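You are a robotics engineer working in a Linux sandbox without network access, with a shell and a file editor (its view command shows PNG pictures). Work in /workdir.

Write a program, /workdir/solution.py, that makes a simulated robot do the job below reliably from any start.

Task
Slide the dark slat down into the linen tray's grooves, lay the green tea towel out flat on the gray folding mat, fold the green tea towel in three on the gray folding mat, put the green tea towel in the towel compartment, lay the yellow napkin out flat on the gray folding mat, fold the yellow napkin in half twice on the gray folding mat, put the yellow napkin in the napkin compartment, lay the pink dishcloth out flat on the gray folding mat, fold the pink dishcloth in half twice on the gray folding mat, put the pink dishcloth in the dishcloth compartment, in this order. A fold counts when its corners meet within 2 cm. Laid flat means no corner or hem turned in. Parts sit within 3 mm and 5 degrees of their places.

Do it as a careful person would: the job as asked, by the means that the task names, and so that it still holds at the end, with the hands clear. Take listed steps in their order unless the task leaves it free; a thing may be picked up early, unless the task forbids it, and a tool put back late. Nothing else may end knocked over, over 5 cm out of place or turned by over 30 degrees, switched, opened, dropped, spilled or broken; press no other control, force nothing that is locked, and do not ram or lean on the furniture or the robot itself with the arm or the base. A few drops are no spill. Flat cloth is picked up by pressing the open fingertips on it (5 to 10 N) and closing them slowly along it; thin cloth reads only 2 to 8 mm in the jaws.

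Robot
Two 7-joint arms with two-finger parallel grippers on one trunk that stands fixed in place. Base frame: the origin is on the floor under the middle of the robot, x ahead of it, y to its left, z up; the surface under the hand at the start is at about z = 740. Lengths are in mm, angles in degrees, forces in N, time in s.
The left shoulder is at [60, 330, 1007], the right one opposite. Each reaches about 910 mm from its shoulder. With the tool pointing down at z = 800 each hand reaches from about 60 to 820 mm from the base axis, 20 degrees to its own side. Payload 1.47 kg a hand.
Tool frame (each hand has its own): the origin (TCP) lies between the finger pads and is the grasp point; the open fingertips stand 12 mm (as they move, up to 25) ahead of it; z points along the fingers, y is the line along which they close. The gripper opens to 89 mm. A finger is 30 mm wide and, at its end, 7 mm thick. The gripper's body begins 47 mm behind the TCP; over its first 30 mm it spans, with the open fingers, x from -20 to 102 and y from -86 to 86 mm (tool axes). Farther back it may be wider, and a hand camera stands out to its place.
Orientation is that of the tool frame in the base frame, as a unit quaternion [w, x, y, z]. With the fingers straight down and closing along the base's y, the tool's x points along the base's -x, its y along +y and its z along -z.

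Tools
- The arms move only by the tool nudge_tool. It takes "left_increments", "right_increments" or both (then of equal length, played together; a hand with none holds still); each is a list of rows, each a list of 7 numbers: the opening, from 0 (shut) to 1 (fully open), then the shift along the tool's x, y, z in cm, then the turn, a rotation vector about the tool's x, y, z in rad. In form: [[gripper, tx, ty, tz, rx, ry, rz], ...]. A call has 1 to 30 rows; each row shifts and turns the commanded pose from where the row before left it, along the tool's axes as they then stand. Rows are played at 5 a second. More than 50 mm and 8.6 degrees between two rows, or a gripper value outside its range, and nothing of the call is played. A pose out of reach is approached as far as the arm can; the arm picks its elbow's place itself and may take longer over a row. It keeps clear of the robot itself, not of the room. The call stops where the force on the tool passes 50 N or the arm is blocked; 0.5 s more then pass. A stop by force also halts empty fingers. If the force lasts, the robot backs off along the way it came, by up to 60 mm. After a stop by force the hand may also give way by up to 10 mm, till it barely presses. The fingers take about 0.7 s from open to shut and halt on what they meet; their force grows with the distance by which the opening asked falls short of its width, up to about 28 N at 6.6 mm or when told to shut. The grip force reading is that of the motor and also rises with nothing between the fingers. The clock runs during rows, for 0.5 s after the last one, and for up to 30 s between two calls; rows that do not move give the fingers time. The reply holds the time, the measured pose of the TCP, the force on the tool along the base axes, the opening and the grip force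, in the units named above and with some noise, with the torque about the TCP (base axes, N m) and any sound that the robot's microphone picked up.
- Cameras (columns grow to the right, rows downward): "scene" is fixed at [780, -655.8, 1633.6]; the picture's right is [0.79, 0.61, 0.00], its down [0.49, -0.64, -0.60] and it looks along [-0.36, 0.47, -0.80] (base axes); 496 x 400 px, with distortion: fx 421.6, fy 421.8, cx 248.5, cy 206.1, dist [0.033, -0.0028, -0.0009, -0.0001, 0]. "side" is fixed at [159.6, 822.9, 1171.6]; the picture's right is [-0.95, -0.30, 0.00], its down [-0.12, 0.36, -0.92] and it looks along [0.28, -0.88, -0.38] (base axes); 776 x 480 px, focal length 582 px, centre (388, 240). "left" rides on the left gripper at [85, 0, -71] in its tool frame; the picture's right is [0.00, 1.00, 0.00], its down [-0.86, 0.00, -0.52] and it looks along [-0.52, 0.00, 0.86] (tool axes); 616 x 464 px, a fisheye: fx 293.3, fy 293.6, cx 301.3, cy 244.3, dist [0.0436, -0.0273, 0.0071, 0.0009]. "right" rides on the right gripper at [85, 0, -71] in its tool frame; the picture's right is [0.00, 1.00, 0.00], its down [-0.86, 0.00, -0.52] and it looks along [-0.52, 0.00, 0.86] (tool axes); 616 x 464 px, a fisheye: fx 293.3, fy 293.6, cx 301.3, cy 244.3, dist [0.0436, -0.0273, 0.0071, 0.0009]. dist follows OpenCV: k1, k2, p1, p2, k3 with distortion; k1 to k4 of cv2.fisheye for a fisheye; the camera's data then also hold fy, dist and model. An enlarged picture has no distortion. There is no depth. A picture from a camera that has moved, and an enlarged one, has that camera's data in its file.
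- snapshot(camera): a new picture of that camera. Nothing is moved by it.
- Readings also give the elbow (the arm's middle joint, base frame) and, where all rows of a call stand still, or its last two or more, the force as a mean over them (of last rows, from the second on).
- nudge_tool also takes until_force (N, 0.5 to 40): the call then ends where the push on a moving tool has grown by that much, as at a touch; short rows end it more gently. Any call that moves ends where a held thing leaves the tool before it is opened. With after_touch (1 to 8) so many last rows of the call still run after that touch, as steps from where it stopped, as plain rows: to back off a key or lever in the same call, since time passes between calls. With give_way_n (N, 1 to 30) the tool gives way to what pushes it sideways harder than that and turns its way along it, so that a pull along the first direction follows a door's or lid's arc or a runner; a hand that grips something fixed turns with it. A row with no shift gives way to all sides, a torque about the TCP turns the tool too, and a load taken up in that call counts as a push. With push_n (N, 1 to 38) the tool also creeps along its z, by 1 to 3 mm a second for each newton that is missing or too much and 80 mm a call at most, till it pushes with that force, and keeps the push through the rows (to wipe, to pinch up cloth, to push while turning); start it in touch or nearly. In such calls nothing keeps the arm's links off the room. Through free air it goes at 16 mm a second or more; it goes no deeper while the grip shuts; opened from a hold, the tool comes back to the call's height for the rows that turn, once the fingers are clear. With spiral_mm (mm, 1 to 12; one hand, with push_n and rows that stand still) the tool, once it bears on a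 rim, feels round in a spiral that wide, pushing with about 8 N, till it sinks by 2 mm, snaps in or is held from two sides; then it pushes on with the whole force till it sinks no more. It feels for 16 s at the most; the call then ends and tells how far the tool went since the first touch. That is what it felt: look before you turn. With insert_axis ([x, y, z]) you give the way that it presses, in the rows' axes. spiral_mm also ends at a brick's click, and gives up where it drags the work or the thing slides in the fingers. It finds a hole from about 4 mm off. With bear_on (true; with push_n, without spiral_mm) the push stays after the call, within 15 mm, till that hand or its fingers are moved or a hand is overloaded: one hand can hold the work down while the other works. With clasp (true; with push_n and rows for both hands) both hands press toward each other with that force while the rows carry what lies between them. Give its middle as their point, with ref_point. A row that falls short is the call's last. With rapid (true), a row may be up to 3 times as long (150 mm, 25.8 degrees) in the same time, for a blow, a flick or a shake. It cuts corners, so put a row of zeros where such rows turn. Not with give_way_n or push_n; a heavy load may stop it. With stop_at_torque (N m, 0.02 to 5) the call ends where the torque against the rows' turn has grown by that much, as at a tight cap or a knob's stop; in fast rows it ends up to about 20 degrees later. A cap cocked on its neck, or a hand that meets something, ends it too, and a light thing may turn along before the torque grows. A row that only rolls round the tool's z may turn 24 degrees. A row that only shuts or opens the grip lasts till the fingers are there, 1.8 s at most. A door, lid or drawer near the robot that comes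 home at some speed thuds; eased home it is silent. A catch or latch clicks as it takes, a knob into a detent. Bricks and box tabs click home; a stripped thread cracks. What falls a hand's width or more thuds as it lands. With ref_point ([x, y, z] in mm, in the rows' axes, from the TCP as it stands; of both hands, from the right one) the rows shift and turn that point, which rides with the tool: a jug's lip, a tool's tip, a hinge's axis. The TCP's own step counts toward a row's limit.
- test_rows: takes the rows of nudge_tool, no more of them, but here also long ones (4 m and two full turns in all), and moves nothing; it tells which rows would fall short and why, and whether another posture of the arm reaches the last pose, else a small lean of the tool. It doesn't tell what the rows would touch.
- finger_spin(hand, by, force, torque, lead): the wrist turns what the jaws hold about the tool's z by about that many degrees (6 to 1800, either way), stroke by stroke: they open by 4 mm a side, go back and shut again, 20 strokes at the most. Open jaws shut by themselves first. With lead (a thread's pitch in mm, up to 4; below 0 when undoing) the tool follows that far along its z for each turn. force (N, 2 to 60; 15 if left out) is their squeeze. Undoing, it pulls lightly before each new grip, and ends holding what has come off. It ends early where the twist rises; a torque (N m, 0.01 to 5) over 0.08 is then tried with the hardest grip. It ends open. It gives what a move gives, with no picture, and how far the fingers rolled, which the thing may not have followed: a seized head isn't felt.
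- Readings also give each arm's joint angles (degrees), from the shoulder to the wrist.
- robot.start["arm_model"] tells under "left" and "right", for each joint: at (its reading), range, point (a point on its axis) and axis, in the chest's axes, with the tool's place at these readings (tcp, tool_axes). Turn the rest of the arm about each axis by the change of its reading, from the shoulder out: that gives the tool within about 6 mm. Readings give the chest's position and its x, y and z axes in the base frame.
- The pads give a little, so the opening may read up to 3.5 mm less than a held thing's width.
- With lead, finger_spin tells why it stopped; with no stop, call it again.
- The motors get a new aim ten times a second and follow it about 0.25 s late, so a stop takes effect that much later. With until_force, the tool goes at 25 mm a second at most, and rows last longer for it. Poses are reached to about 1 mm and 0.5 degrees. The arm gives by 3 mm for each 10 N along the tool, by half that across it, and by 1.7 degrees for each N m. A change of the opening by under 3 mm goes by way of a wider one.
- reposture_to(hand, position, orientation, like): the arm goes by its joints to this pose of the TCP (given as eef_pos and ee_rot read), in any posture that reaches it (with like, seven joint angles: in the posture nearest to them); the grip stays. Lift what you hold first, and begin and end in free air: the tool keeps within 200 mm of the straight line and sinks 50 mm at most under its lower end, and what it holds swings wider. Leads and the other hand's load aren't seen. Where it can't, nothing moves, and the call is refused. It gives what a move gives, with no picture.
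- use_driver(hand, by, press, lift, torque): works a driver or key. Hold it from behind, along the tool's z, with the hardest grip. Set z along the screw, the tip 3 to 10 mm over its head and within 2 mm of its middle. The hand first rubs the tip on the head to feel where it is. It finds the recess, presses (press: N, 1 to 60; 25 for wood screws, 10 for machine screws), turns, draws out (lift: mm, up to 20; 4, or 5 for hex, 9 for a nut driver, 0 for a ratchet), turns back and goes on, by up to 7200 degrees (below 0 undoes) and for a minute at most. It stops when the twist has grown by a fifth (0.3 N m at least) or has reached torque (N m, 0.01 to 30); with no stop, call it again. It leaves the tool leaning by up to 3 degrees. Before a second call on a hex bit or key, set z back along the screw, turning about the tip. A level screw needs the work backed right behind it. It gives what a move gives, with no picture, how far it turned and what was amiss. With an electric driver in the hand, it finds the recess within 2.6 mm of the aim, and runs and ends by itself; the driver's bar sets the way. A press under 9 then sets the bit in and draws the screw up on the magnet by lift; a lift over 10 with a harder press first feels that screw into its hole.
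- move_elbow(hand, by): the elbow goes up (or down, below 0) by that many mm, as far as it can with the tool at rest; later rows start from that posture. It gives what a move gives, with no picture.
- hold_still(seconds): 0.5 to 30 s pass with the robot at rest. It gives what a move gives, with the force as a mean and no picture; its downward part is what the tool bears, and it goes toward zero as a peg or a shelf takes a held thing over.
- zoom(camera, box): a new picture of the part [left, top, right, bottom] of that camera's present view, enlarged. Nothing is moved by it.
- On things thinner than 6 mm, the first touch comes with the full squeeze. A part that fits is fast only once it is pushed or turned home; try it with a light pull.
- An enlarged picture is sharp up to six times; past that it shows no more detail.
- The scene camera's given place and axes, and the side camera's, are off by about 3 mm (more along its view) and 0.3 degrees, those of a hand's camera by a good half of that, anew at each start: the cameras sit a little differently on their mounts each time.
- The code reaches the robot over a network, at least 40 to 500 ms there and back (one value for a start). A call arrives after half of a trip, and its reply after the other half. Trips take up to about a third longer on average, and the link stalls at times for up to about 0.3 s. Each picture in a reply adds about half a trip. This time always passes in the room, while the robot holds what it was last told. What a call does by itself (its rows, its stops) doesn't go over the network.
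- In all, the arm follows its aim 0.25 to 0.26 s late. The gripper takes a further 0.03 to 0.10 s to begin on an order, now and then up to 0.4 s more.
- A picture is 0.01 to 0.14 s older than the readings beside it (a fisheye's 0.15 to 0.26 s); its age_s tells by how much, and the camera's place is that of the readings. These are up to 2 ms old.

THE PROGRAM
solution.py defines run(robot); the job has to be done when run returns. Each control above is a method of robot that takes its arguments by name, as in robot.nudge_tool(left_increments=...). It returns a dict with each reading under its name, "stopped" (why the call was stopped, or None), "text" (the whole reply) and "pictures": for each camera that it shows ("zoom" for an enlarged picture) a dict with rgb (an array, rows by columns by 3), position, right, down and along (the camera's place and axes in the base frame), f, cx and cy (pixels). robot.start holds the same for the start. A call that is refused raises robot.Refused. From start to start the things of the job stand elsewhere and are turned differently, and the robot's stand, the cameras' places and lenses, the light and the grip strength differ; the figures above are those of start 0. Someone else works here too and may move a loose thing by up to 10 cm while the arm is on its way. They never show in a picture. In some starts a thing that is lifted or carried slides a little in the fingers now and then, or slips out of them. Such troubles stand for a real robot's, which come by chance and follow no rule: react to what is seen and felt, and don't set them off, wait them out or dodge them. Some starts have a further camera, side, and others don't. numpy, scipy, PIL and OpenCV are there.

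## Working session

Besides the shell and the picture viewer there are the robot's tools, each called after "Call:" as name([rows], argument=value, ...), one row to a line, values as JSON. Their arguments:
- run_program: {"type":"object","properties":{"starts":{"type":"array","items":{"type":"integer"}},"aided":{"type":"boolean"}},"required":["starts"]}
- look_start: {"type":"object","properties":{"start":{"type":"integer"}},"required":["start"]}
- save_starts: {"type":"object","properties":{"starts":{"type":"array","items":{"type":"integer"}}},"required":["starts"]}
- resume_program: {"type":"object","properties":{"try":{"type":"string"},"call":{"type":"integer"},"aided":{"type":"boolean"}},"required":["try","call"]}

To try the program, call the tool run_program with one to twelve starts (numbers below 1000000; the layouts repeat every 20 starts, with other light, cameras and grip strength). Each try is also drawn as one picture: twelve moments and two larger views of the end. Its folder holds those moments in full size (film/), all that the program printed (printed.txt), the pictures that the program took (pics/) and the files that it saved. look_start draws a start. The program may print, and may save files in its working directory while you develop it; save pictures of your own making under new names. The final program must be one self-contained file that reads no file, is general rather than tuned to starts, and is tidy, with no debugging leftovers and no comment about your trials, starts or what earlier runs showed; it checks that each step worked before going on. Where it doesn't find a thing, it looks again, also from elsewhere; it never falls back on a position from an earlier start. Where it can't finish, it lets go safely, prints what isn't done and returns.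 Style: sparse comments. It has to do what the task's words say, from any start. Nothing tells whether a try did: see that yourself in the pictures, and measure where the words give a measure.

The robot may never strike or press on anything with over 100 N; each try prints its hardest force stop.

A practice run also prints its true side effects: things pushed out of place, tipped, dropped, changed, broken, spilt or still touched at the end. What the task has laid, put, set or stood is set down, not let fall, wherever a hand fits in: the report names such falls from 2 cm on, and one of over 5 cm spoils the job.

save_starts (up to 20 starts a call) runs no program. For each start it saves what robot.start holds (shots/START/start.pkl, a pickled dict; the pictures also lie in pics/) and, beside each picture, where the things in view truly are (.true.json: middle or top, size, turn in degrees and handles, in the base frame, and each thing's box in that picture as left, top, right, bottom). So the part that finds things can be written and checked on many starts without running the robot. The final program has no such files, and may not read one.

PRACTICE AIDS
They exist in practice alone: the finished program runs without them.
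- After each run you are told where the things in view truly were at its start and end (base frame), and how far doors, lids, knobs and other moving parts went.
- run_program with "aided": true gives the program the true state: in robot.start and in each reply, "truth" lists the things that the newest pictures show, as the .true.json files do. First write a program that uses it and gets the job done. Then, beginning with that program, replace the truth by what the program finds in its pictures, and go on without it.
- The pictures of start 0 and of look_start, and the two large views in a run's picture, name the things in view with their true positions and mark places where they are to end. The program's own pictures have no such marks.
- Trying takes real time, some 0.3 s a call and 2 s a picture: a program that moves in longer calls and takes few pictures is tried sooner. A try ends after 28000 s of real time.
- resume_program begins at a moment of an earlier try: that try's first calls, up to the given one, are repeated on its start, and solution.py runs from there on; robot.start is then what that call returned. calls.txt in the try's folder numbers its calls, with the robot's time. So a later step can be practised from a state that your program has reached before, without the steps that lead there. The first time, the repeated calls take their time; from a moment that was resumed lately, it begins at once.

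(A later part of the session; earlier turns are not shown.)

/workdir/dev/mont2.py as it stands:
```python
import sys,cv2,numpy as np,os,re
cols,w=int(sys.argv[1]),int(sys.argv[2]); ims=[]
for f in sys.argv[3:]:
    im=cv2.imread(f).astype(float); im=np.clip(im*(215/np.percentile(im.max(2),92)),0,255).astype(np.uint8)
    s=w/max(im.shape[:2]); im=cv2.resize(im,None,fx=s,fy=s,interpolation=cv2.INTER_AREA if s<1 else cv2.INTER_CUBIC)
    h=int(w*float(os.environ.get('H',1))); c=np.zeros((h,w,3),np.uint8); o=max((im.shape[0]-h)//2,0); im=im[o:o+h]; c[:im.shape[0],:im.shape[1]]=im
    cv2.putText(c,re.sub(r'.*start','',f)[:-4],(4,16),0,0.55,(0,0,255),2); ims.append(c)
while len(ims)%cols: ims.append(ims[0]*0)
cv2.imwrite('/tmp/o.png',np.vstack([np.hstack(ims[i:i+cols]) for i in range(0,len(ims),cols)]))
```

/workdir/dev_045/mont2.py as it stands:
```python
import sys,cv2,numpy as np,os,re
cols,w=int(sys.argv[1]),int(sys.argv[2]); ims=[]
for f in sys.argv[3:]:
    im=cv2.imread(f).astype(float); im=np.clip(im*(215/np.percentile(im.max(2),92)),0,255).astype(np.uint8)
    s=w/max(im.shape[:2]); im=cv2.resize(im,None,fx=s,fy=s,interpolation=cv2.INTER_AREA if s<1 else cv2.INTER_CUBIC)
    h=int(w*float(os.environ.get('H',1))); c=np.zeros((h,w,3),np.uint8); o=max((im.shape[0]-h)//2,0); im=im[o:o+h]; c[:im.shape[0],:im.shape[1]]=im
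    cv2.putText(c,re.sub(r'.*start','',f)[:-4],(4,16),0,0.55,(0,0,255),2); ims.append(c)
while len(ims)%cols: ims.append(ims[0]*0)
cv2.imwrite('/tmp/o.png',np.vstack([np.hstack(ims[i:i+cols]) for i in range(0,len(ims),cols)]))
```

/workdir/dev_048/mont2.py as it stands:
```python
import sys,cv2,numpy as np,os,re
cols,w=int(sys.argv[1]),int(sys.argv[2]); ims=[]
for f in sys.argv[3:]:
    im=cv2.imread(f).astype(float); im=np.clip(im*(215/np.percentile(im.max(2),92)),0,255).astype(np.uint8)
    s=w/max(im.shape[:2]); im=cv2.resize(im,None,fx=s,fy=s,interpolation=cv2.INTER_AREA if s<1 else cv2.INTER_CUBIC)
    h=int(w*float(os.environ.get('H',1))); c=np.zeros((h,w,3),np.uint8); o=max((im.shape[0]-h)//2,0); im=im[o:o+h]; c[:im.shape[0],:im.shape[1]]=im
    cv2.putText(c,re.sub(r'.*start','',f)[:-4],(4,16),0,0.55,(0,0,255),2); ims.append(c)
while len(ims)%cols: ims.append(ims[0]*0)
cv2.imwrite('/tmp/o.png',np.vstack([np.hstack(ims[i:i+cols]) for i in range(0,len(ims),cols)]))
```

View /tmp/o1.png

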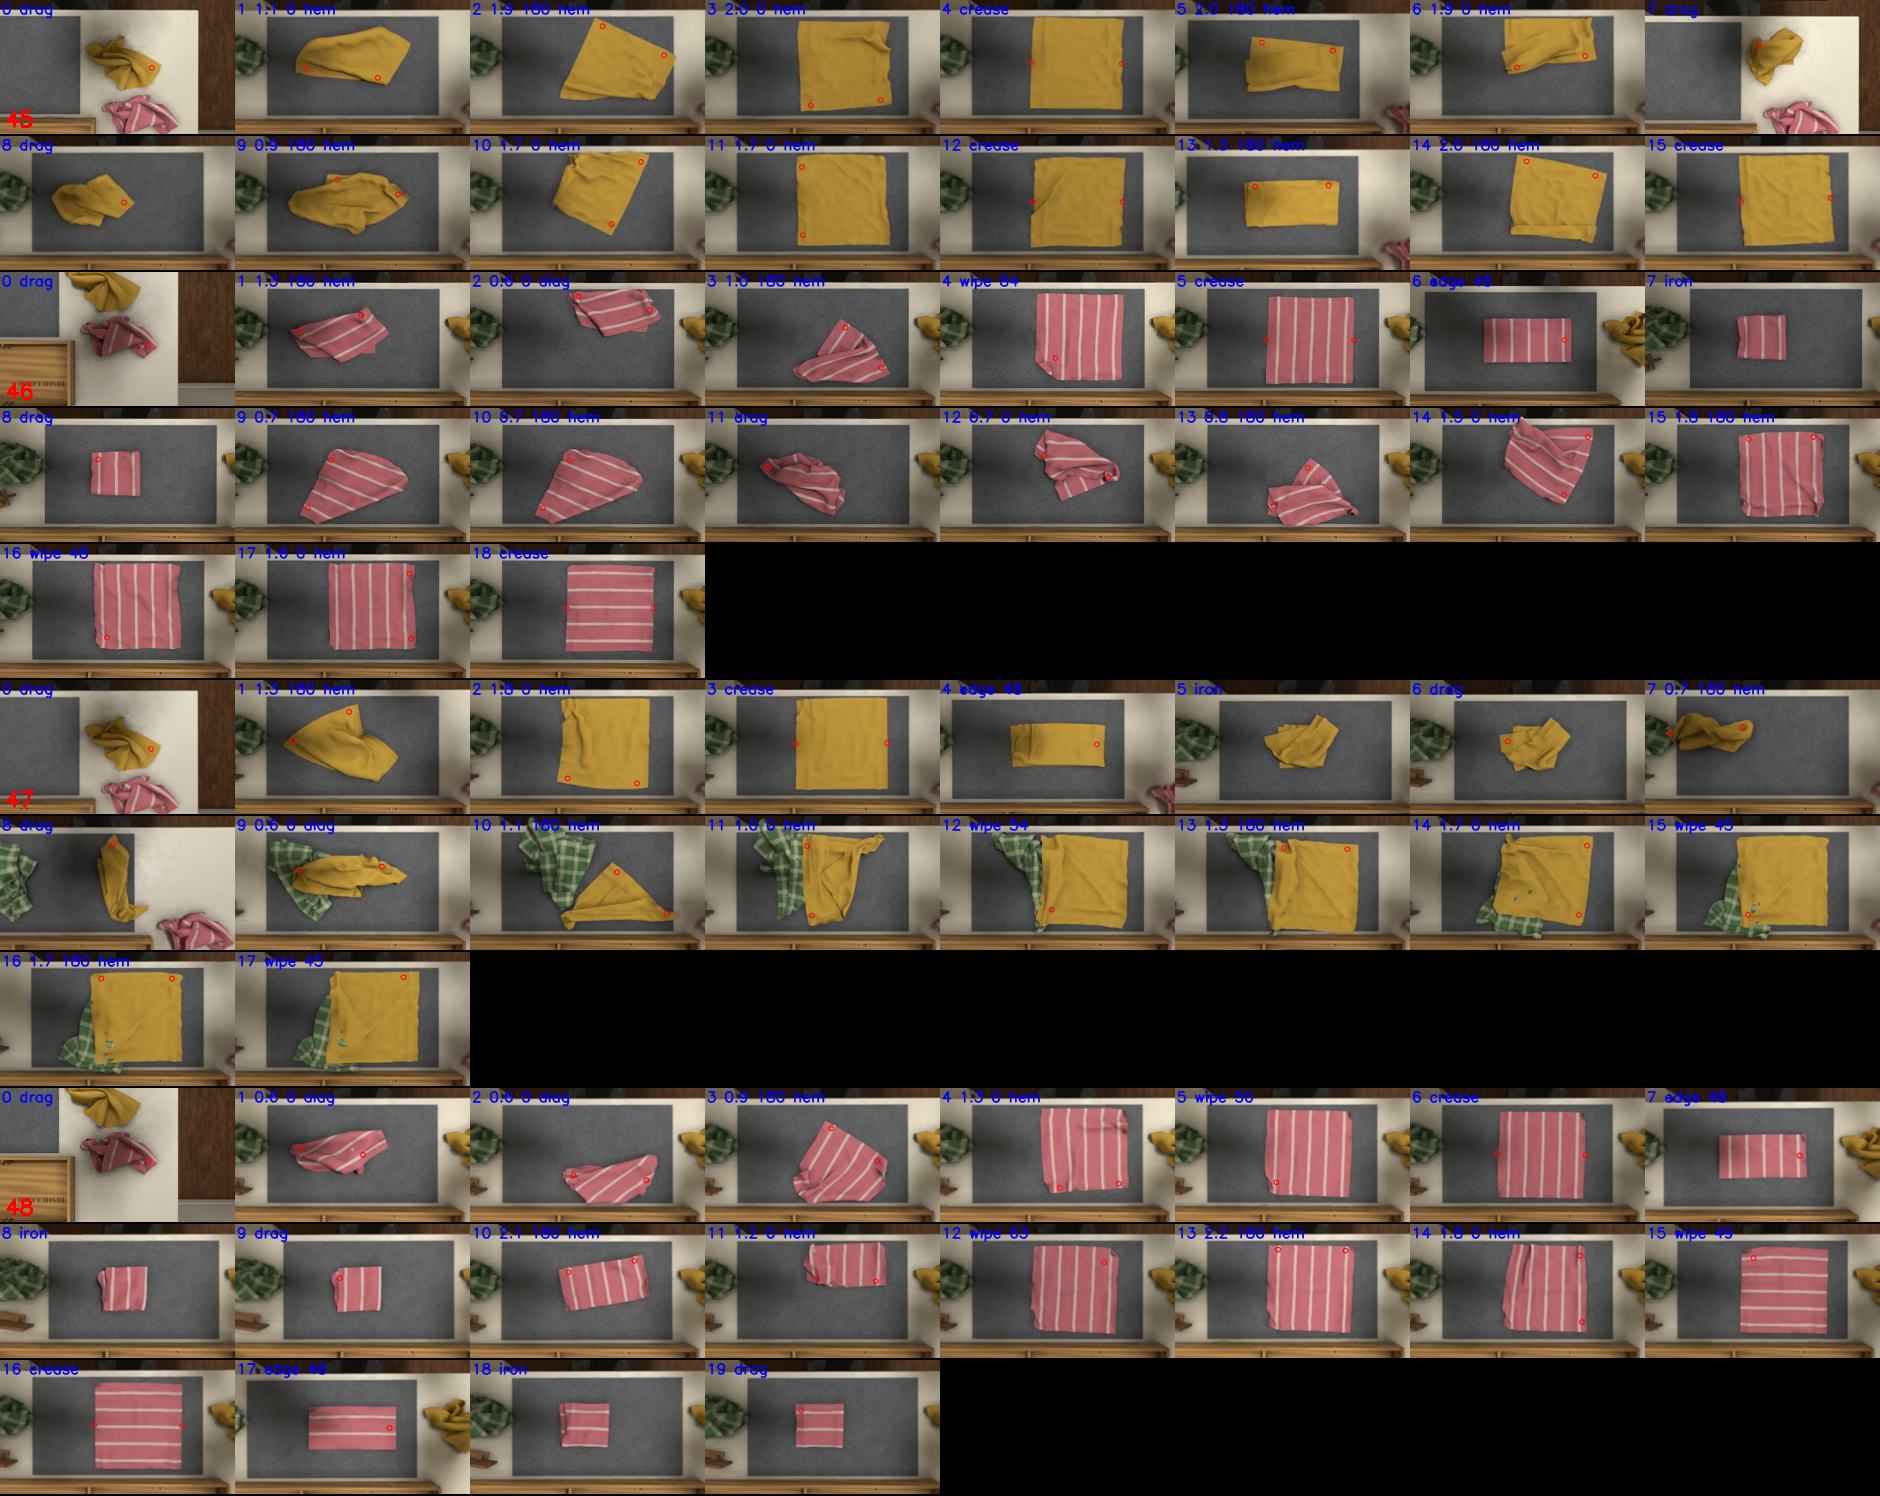

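View /tmp/o.png

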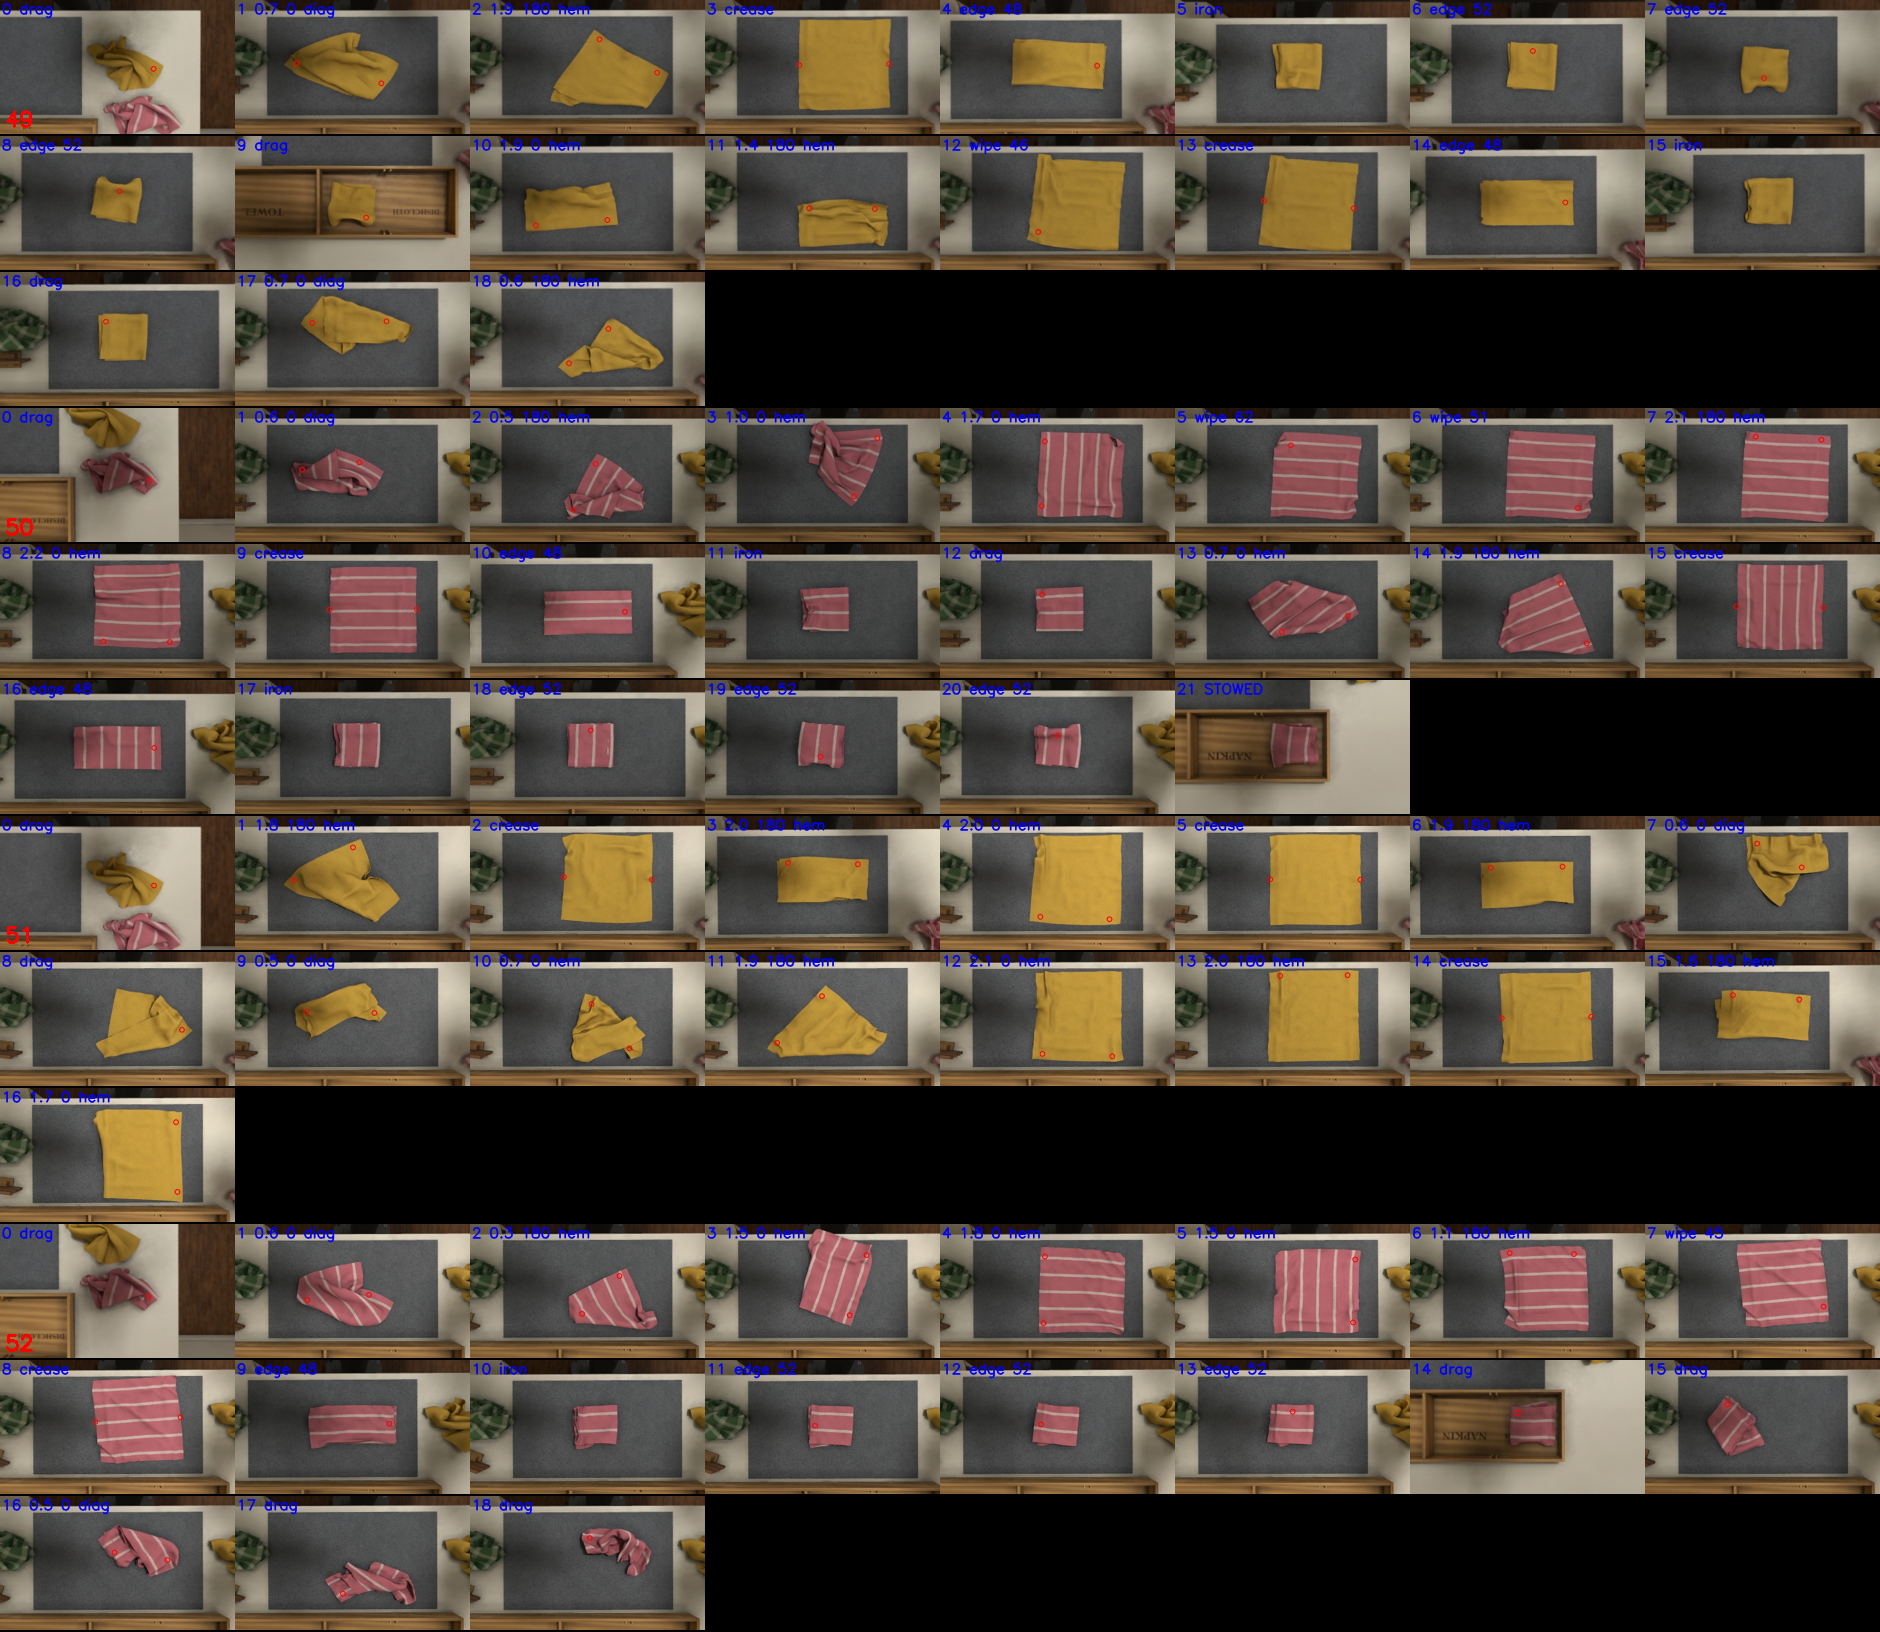

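```bash
cd /workdir/runs; ls 048_start4[1-4]/near*; for s in 42 44; do grep -B2 "^EXCESS" 048_start$s/log.txt | grep -v TRAY| cut -c1-150; done; H=1 python3 ../dev/mont2.py 3 620 048_start4[1-4]/near*; cat ../dev/p2_see.py | sed -n 150,310p
```

```text
048_start41/near10_fold.jpg
048_start42/near08_fold.jpg
048_start42/near18_fold.jpg
048_start44/near05_fold.jpg
048_start44/near15_fold.jpg
048_start44/near16_fold.jpg
LOOK green area 39130.0 True [147. 285. 130. 277.] misfit 11.9 [ 5. 12.  2.  7.] [402. 123.] yaw 1
EXCESS 1 [15.6  7.8 -8.1  8.4] seams 422.0 330.0 slack 0
--
LOOK green area 40256.0 True [279. 145. 274. 144.] misfit 6.9 [4. 7. 1. 1.] [412. 107.] yaw -1
EXCESS 1 [8.2 2.8 6.9 6. ] seams 466.0 376.0 slack 1
LOOK green area 40362.0 True [148. 287. 139. 275.] misfit 15.2 [ 3. 15. 11.  1.] [415.  96.] yaw -1
EXCESS 1 [18.8  7.2  1.   9.6] seams 461.0 443.0 slack 0
--
LOOK green area 38680.0 True [275. 137. 275. 141.] misfit 11.9 [12.  1.  3.  1.] [395.  90.] yaw -1
EXCESS 1 [ 6.6  6.7 -0.7  2.9] seams 514.0 474.0 slack 1
--
LOOK green area 34645.0 True [137. 262. 132. 249.] misfit 16.9 [ 2. 17.  1.  3.] [ 655. -315.] yaw -3
EXCESS 2 [ -0.9  -5.9  -6.2 -18.6] seams 622.0 427.0 slack 0
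EXCESS 1 [-130.9 -135.9  123.8  111.4] seams 622.0 427.0 slack 1
        dark = cv2.morphologyEx(level, cv2.MORPH_BLACKHAT, cv2.getStructuringElement(cv2.MORPH_ELLIPSE, (7, 7))) > 0.1
        return (dark & (ndimage.distance_transform_edt(self.mask) * self.plan.res > depth)).sum() * self.plan.res ** 2

    def edge(self, way, aside):
        """The outermost reach of the middle of the side that faces that way, its direction and the length behind it."""
        c = self.quad.facing(way)
        out, middle = -perp(unit(c[1] - c[0])), (c[0] + c[1]) / 2
        near = self.line[np.abs((self.line - middle) @ perp(out)) < aside]
        return middle + out * ((near - middle) @ out).max(), out, (dist(c[0], c[3]) + dist(c[1], c[2])) / 2

    def span(self, first, last):
        way = 1 if last >= first else -1
        return self.line[np.arange(first, last + way, way) % len(self.line)]

    def run(self, index, way):
        """How far the outline goes on nearly straight."""
        for length in range(20, len(self.line) // 2, 5):
            part = self.span(index + 3 * way, index + length * way)
            if np.abs((part - part[0]) @ perp(unit(part[-1] - part[0]))).max() > 2.5 + 0.035 * length:
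                break
        return length - 5

    def find_tips(self):
        ahead, back = np.roll(self.line, -16, 0) - self.line, np.roll(self.line, 16, 0) - self.line
        cross = ahead[:, 0] * back[:, 1] - ahead[:, 1] * back[:, 0]
        angle = np.degrees(np.arctan2(cross, (ahead * back).sum(1))) % 360
        tips = []
        for i in np.flatnonzero((angle == ndimage.minimum_filter1d(angle, 31, mode="wrap")) & (angle < 150)):
            runs = self.run(i, 1), self.run(i, -1)
            lines = []
            for way, length in zip((1, -1), runs):
                part = self.span(i + 4 * way, i + min(length, 45) * way)
                axis = np.linalg.svd(part - part.mean(0))[2][0]
                lines.append((part.mean(0), axis * np.sign(axis @ (part[-1] - part[0]))))
            (p, a), (q, b) = lines
            at = p + a * ((q - p) @ perp(b)) / (a @ perp(b) + 1e-9)
            at = self.line[i] + unit(at - self.line[i]) * min(dist(at, self.line[i]), 4.0)
            opening = (bearing(b) - bearing(a)) % 360
            tips.append(Tip(at, opening, heading(bearing(a) + opening / 2), (a, b), runs, int(i)))
        return tips


def white_of(picture):
    """The camera's colour cast, from the mat: the bluest of the large gray areas in view."""
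    rgb = cv2.blur(picture["rgb"], (5, 5))[:280:3, 100:-100:3].reshape(-1, 3).astype(float) + 4
    tint = np.log(rgb[:, [0, 2]] / rgb[:, [1]])
    tint = tint[(np.linalg.norm(tint, axis=1) < 0.28) & (rgb[:, 1] > 40) & (rgb[:, 1] < 135)]
    if len(tint) < 200:
        return np.ones(3, np.float32)
    centre = np.median(tint[np.argsort(tint[:, 0] - 2 * tint[:, 1])[:max(200, len(tint) // 4)]], axis=0)
    for _ in range(3):
        centre = np.median(tint[np.linalg.norm(tint - centre, axis=1) < 0.04], axis=0)
    return np.exp([centre[0], 0.0, centre[1]]).astype(np.float32)


class Quad:
    """The four straight sides that fit an outline best, corners counter-clockwise."""

    def __init__(self, line):
        self.corners = cv2.boxPoints(cv2.minAreaRect(line.astype(np.float32))).astype(float)
        if cv2.contourArea(self.corners.astype(np.float32), True) < 0:
            self.corners = self.corners[::-1]
        for band in (30, 14, 8):
            sides = []
            for a, b in zip(self.corners, np.roll(self.corners, -1, 0)):
                along, across = (line - a) @ unit(b - a) / dist(a, b), (line - a) @ perp(unit(b - a))
                part = line[(along > 0.08) & (along < 0.92) & (np.abs(across) < band)]
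                part = part if len(part) > 20 else np.array([a, b])
                sides.append((part.mean(0), np.linalg.svd(part - part.mean(0), full_matrices=False)[2][0]))
            self.corners = np.array([p + a * ((q - p) @ perp(b)) / (a @ perp(b) + 1e-9)
                                     for (p, a), (q, b) in zip(np.roll(np.array(sides), 1, 0), sides)])
        self.centre = self.corners.mean(0)
        self.sides = np.roll(self.corners, -1, 0) - self.corners
        self.lengths = np.linalg.norm(self.sides, axis=1)
        rim = np.linspace(self.corners, self.corners + self.sides, 40, axis=1)
        self.gaps = np.linalg.norm(rim[:, :, None] - line[::2], axis=3).min(2)  # from along each side to the outline
        self.ears = self.gaps[:, 0].copy()  # how much each corner lacks, going by its gap or its blunt tip
        for k in range(4):
            inward = unit(unit(self.sides[k]) - unit(self.sides[k - 1]))
            depth = line @ inward
            self.ears[k] = max(self.ears[k], np.ptp(line[depth < depth.min() + 4] @ perp(inward)) / 2 - 0.5)
        self.misfit = float(self.gaps.max())

    def facing(self, way):
        """Corners (front right, front left, back left, back right) seen along that bearing."""
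        first = int(np.argmax(self.sides @ heading(way + 90) / self.lengths))
        return np.roll(self.corners, -first, 0)


CORNERS = np.array(list(itertools.product((-0.5, 0.5), repeat=3)))
EDGES = np.array([(i, i | bit) for i in range(8) for bit in (1, 2, 4) if not i & bit])


class Box(NamedTuple):
    """A block in space; the columns of `axes` are its own x, y and z."""
    centre: np.ndarray
    axes: np.ndarray
    size: tuple

    @classmethod
    def level(cls, xy, foot, yaw, size):
        return cls(np.array([*xy, foot + size[2] / 2]), Rotation.from_euler("z", yaw, degrees=True).as_matrix(), size)

    @property
    def xy(self):
        return self.centre[:2]

    @property
    def yaw(self):
        return bearing(self.axes[:, 0])

    def at(self, x=0.0, y=0.0, z=0.0):
        return self.centre + self.axes @ [x, y, z]

    def local(self, xy):
        return (np.asarray(xy, float) - self.xy) @ self.axes[:2, :2]

    def covers(self, xy, margin=0.0):
        return (np.abs(self.local(xy)) < np.array(self.size[:2]) / 2 + margin).all(-1)

    def room(self, xy, way):
        """How far it is from a place on the block to its edge, going that way."""
        local, way = self.local(xy), way @ self.axes[:2, :2]
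        k = int(np.argmax(np.abs(way)))
        return self.size[k] / 2 - local[k] * np.sign(way[k])

    def corners(self):
        return self.centre + (CORNERS * self.size) @ self.axes.T

    def moved(self, step):
        """Shifted (mm) and turned (degrees) along and about its own axes."""
        turn = cv2.Rodrigues(np.radians(np.asarray(step[3:], float)))[0]
        return Box(self.at(*step[:3]), self.axes @ turn, self.size)

    def summed(self, plan, sums):
        """The sum of a layer over the block's silhouette, from the layer's running sums along its rows."""
        a, b = plan.cell(plan.shadow(self.corners()))[EDGES.T]
        first, last = min(a[:, 0].min(), b[:, 0].min()), max(a[:, 0].max(), b[:, 0].max())
        rows = first + (last - first) * np.linspace(0.004, 0.996, 125)
        t = (rows[:, None] - a[:, 0]) / (b[:, 0] - a[:, 0] + 1e-9)
        cols, on = a[:, 1] + t * (b[:, 1] - a[:, 1]) + 0.5, (t >= 0) & (t <= 1)
        ends = np.r_[np.where(on, cols, 1e6).min(1), np.where(on, cols, -1e6).max(1)]
        value = ndimage.map_coordinates(sums, [np.r_[rows, rows] + 1, ends], order=1, mode="nearest")
        return (value[125:] - value[:125]).mean() * (last - first) * plan.res ** 2

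    def fitted(self, plans, name, spread, rounds=2):
        """The nearby pose whose silhouettes match best, and how well, from 0 to 1; `spread` frees the six moves."""
        running = lambda layer: np.cumsum(np.pad(layer, 1), axis=1, dtype=np.float32)
        layers = [p.likeness(name) for p in plans]
        sums, free, box = [running(layer) for layer in layers], np.diag(spread)[np.flatnonzero(spread)], self
        score = lambda b, tables=sums: sum(b.summed(p, t) for p, t in zip(plans, tables))
        for k in range(rounds):
            simplex = np.vstack([np.zeros(len(free)), np.eye(len(free))]) * (-0.4) ** k
            best = optimize.minimize(lambda x: -score(box.moved(x @ free)), simplex[0], method="Nelder-Mead",
                                     bounds=[(-6, 6)] * len(free),
                                     options=dict(initial_simplex=simplex, xatol=0.01, fatol=0.5, maxfev=400))
            box = box.moved(best.x @ free)
        wider = box._replace(size=tuple(s + 10 for s in box.size))
        alike, seen = [running(layer > 0) for layer in layers], [running(layer != 0) for layer in layers]
        inside = score(box, alike)
        return box, inside / max(score(wider, alike) + score(box, seen) - inside, 0.3 * box.size[0] * box.size[1])
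```

View /tmp/o.png

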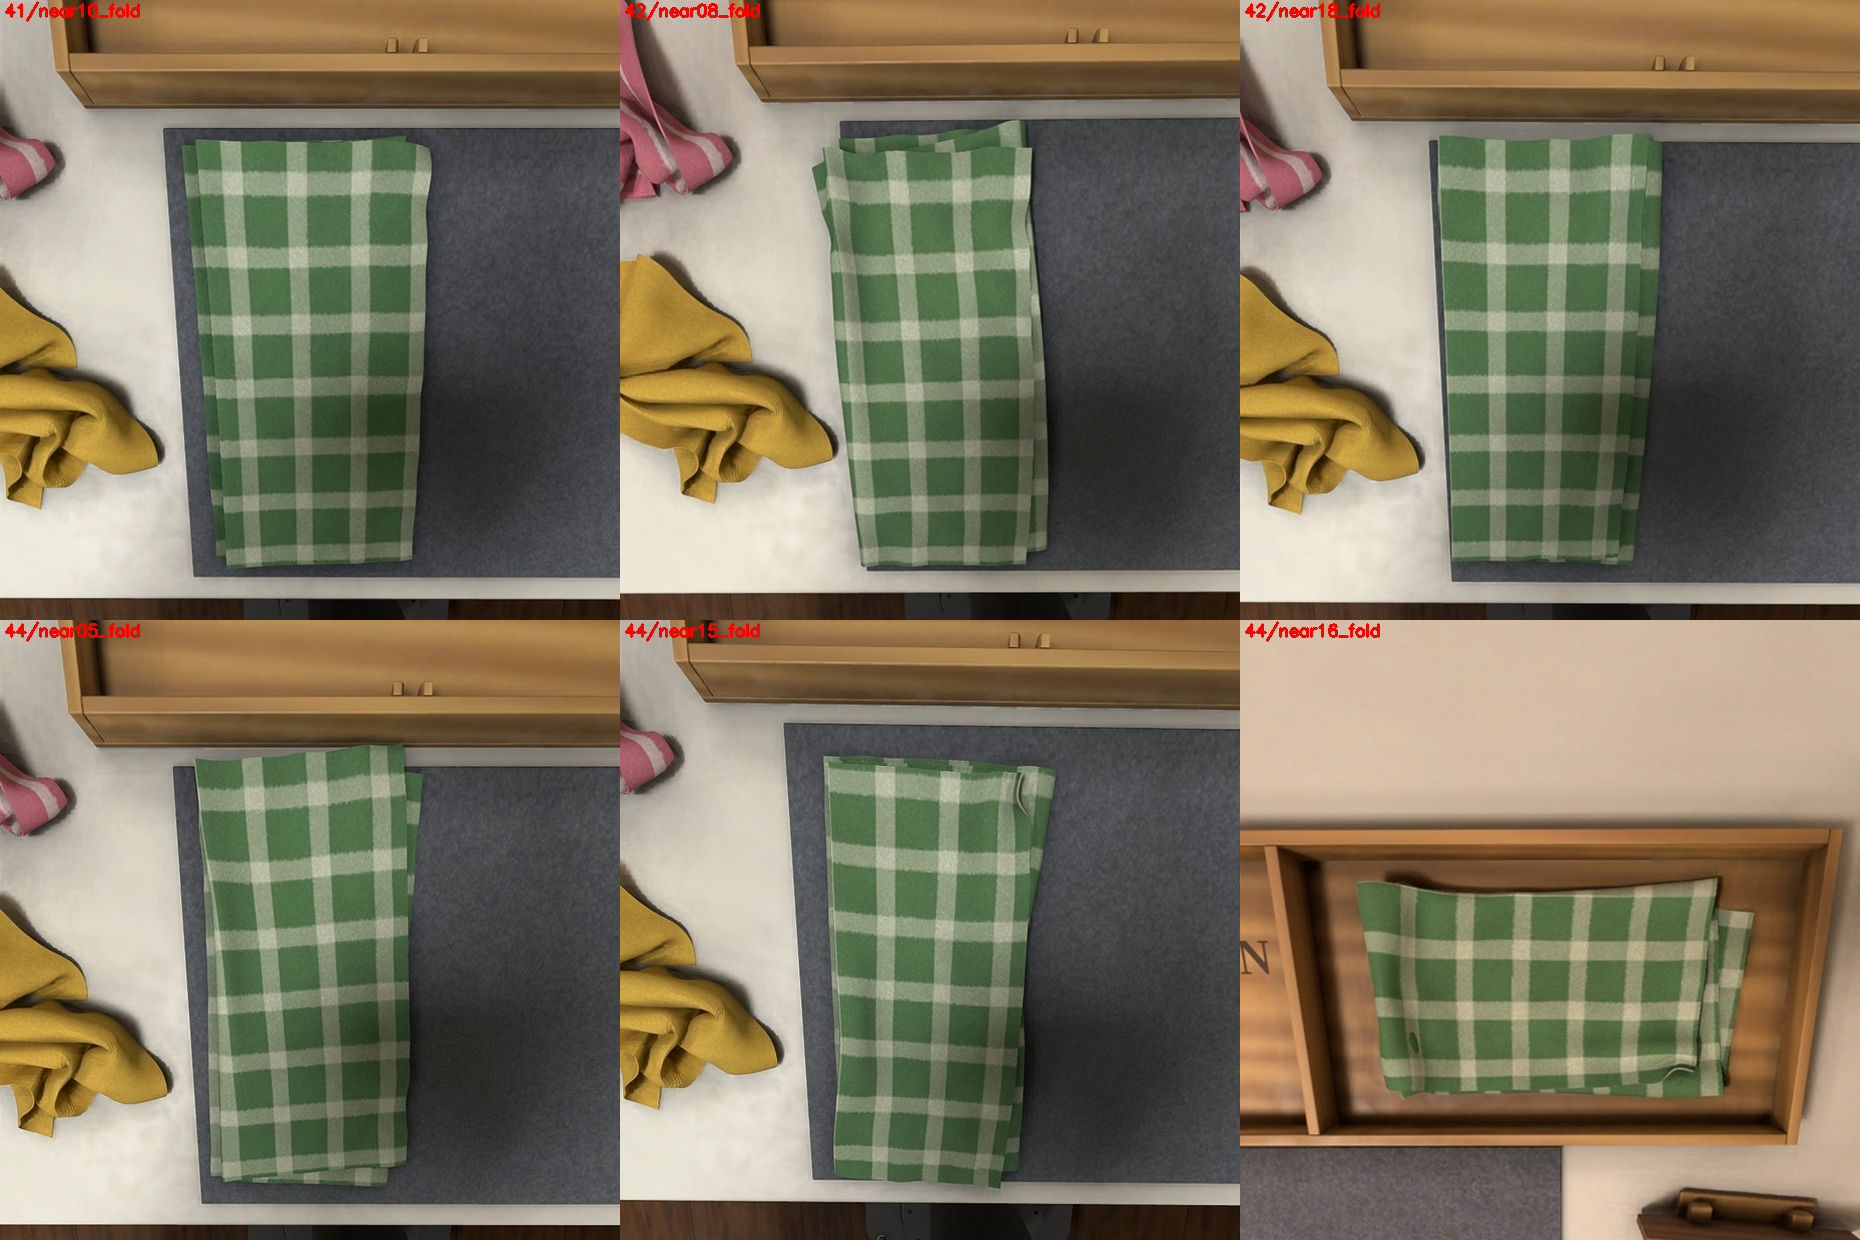

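```bash
cd /workdir; python3 dev/ex.py 045 g 2 | cut -c1-150; cat dev/ex.py
```

```text
import sys,glob,re
run=sys.argv[1]; which=sys.argv[2]
for d in sorted(glob.glob(f'/workdir/runs/{run}_start*')):
    s=d.split('start')[-1]
    L=open(d+'/log.txt').read().split('\n')
    prev=None; look=None; ex=[]; nsave=0; lastsave=''
    for l in L:
        if l.startswith('LOOK'): look=l
        if l.startswith('EXCESS'): ex.append(l)
        if l.startswith('SAVE'): nsave=int(l.split()[1])+1
        if l.startswith('STATE'):
            p=l.split()
            if prev and prev[2]!='None' and prev[1]==p[1] and p[1][0] in which and (len(sys.argv)<4 or prev[2] in sys.argv[3]):
                print(s,'#%d'%nsave,p[1][0],prev[2],'->',p[2],p[3],'|',re.sub(r'\s+',' ',ex[0][7:]) if ex else '', '|', re.sub(r'\s+',' ',look.split('misfit')[1]), '| before', re.sub(r'\s+',' ',prevlook.split('True')[-1]))
            prev=p; prevlook=look; ex=[]
```

```bash
cd /workdir; python3 dev/ex.py 045 g 1 | cut -c1-190; cd runs; F=$(python3 ../dev/ex.py 045 g 1 | awk '{n=substr($2,2); if ($6=="2") printf "045_start%s/near%02d_end.jpg ",$1,n+1; else printf "045_start%s/near%02d_fold.jpg ",$1,n}'); H=0.6 python3 ../dev/mont2.py 4 490 $(ls $F 2>/dev/null)
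```

```text
54 #6 g 1 -> 2 226 | 2 [-6.4 1.3 -4.1 9.9] seams 326.0 319.0 slack 0 |  8.9 [2. 1. 2. 7.] [ 645. -318.] yaw -4 | before  [270. 141. 269. 143.] misfit 4.3 [3. 4. 0. 3.] [413. 97.] yaw -2
55 #10 g 1 -> 2 308 | 2 [ 5.1 2.3 -4.7 -8.8] seams 757.0 681.0 slack 0 |  9.1 [3. 0. 2. 2.] [ 647. -304.] yaw -5 | before  [145. 275. 143. 273.] misfit 6.7 [2. 7. 7. 5.] [412. 116.] yaw -0
56 #6 g 1 -> None 217 | 2 [ 22.7 0.2 -27.3 17.8] seams 813.0 628.0 slack 0 |  18.9 [19. 2. 3. 7.] [ 645. -320.] yaw 7 | before  [148. 271. 138. 274.] misfit 8.9 [8. 9. 3. 5.] [410. 87.] yaw 
56 #19 g 1 -> None 545 | 2 [ 9.4 -12.3 21.1 11.3] seams 744.0 579.0 slack 1 |  25.6 [ 4. 26. 13. 9.] [ 648. -322.] yaw -6 | before  [140. 273. 136. 271.] misfit 8.5 [2. 9. 3. 3.] [404. 93.] 
58 #59 g 1 -> 2 1666 | 2 [10.1 0.3 -1.7 -3.8] seams 535.0 502.0 slack 0 |  9.8 [10. 3. 4. 3.] [ 659. -319.] yaw 0 | before  [278. 148. 269. 133.] misfit 9.6 [10. 3. 3. 1.] [404. 107.] yaw -6
59 #6 g 1 -> None 221 | 2 [111.6 -69.1 11. 29. ] seams 694.0 605.0 slack 0 |  33.9 [ 3. 22. 17. 4.] [ 630. -323.] yaw -22 | before  [136. 277. 137. 267.] misfit 5.4 [5. 4. 5. 1.] [412. 99.] 
60 #7 g 1 -> 2 227 | 2 [-0.2 -4.1 2.5 2.9] seams 197.0 195.0 slack 0 |  9.0 [6. 9. 1. 5.] [ 647. -319.] yaw -4 | before  [274. 144. 277. 146.] misfit 4.7 [4. 5. 1. 2.] [408. 98.] yaw -0
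61 #51 g 1 -> None 1387 | 2 [ 24.2 -51.2 1.8 -28.6] seams 294.0 234.0 slack 0 |  15.4 [ 5. 8. 15. 7.] [ 649. -325.] yaw -4 | before  [152. 274. 149. 274.] misfit 7.3 [6. 7. 2. 3.] [400. 92.]
62 #6 g 1 -> 2 244 | 2 [ 2.1 -3.4 -2.5 -4.6] seams 325.0 322.0 slack 0 |  5.6 [2. 4. 0. 3.] [ 657. -320.] yaw -1 | before  [277. 144. 270. 139.] misfit 8.1 [2. 8. 1. 2.] [404. 87.] yaw -2
63 #14 g 1 -> 2 394 | 2 [ 2.4 -0.1 0.5 4.6] seams 112.0 112.0 slack 0 |  6.8 [4. 7. 5. 5.] [ 644. -323.] yaw -3 | before  [277. 139. 271. 143.] misfit 7.5 [4. 7. 1. 1.] [403. 102.] yaw 1
64 #6 g 1 -> None 269 | 2 [28.3 16.5 -4.8 -7.5] seams 1007.0 904.0 slack 0 |  25.6 [26. 13. 1. 7.] [ 648. -314.] yaw 0 | before  [144. 280. 142. 272.] misfit 10.8 [ 2. 11. 4. 3.] [405. 91.] 
64 #33 g 1 -> None 911 | 2 [96.8 5.1 -3.7 2.9] seams 814.0 656.0 slack 1 |  77.9 [ 6. 78. 47. 2.] [ 626. -341.] yaw -28 | before  [145. 275. 145. 272.] misfit 9.8 [ 1. 3. 10. 0.] [391. 76.] 
64 #48 g 1 -> 2 1271 | 2 [ 7.7 6.6 2.8 -4.1] seams 259.0 258.0 slack 2 |  10.2 [ 3. 2. 5. 10.] [ 657. -312.] yaw -1 | before  [273. 146. 270. 145.] misfit 5.6 [6. 3. 1. 1.] [393. 96.] yaw -1
```

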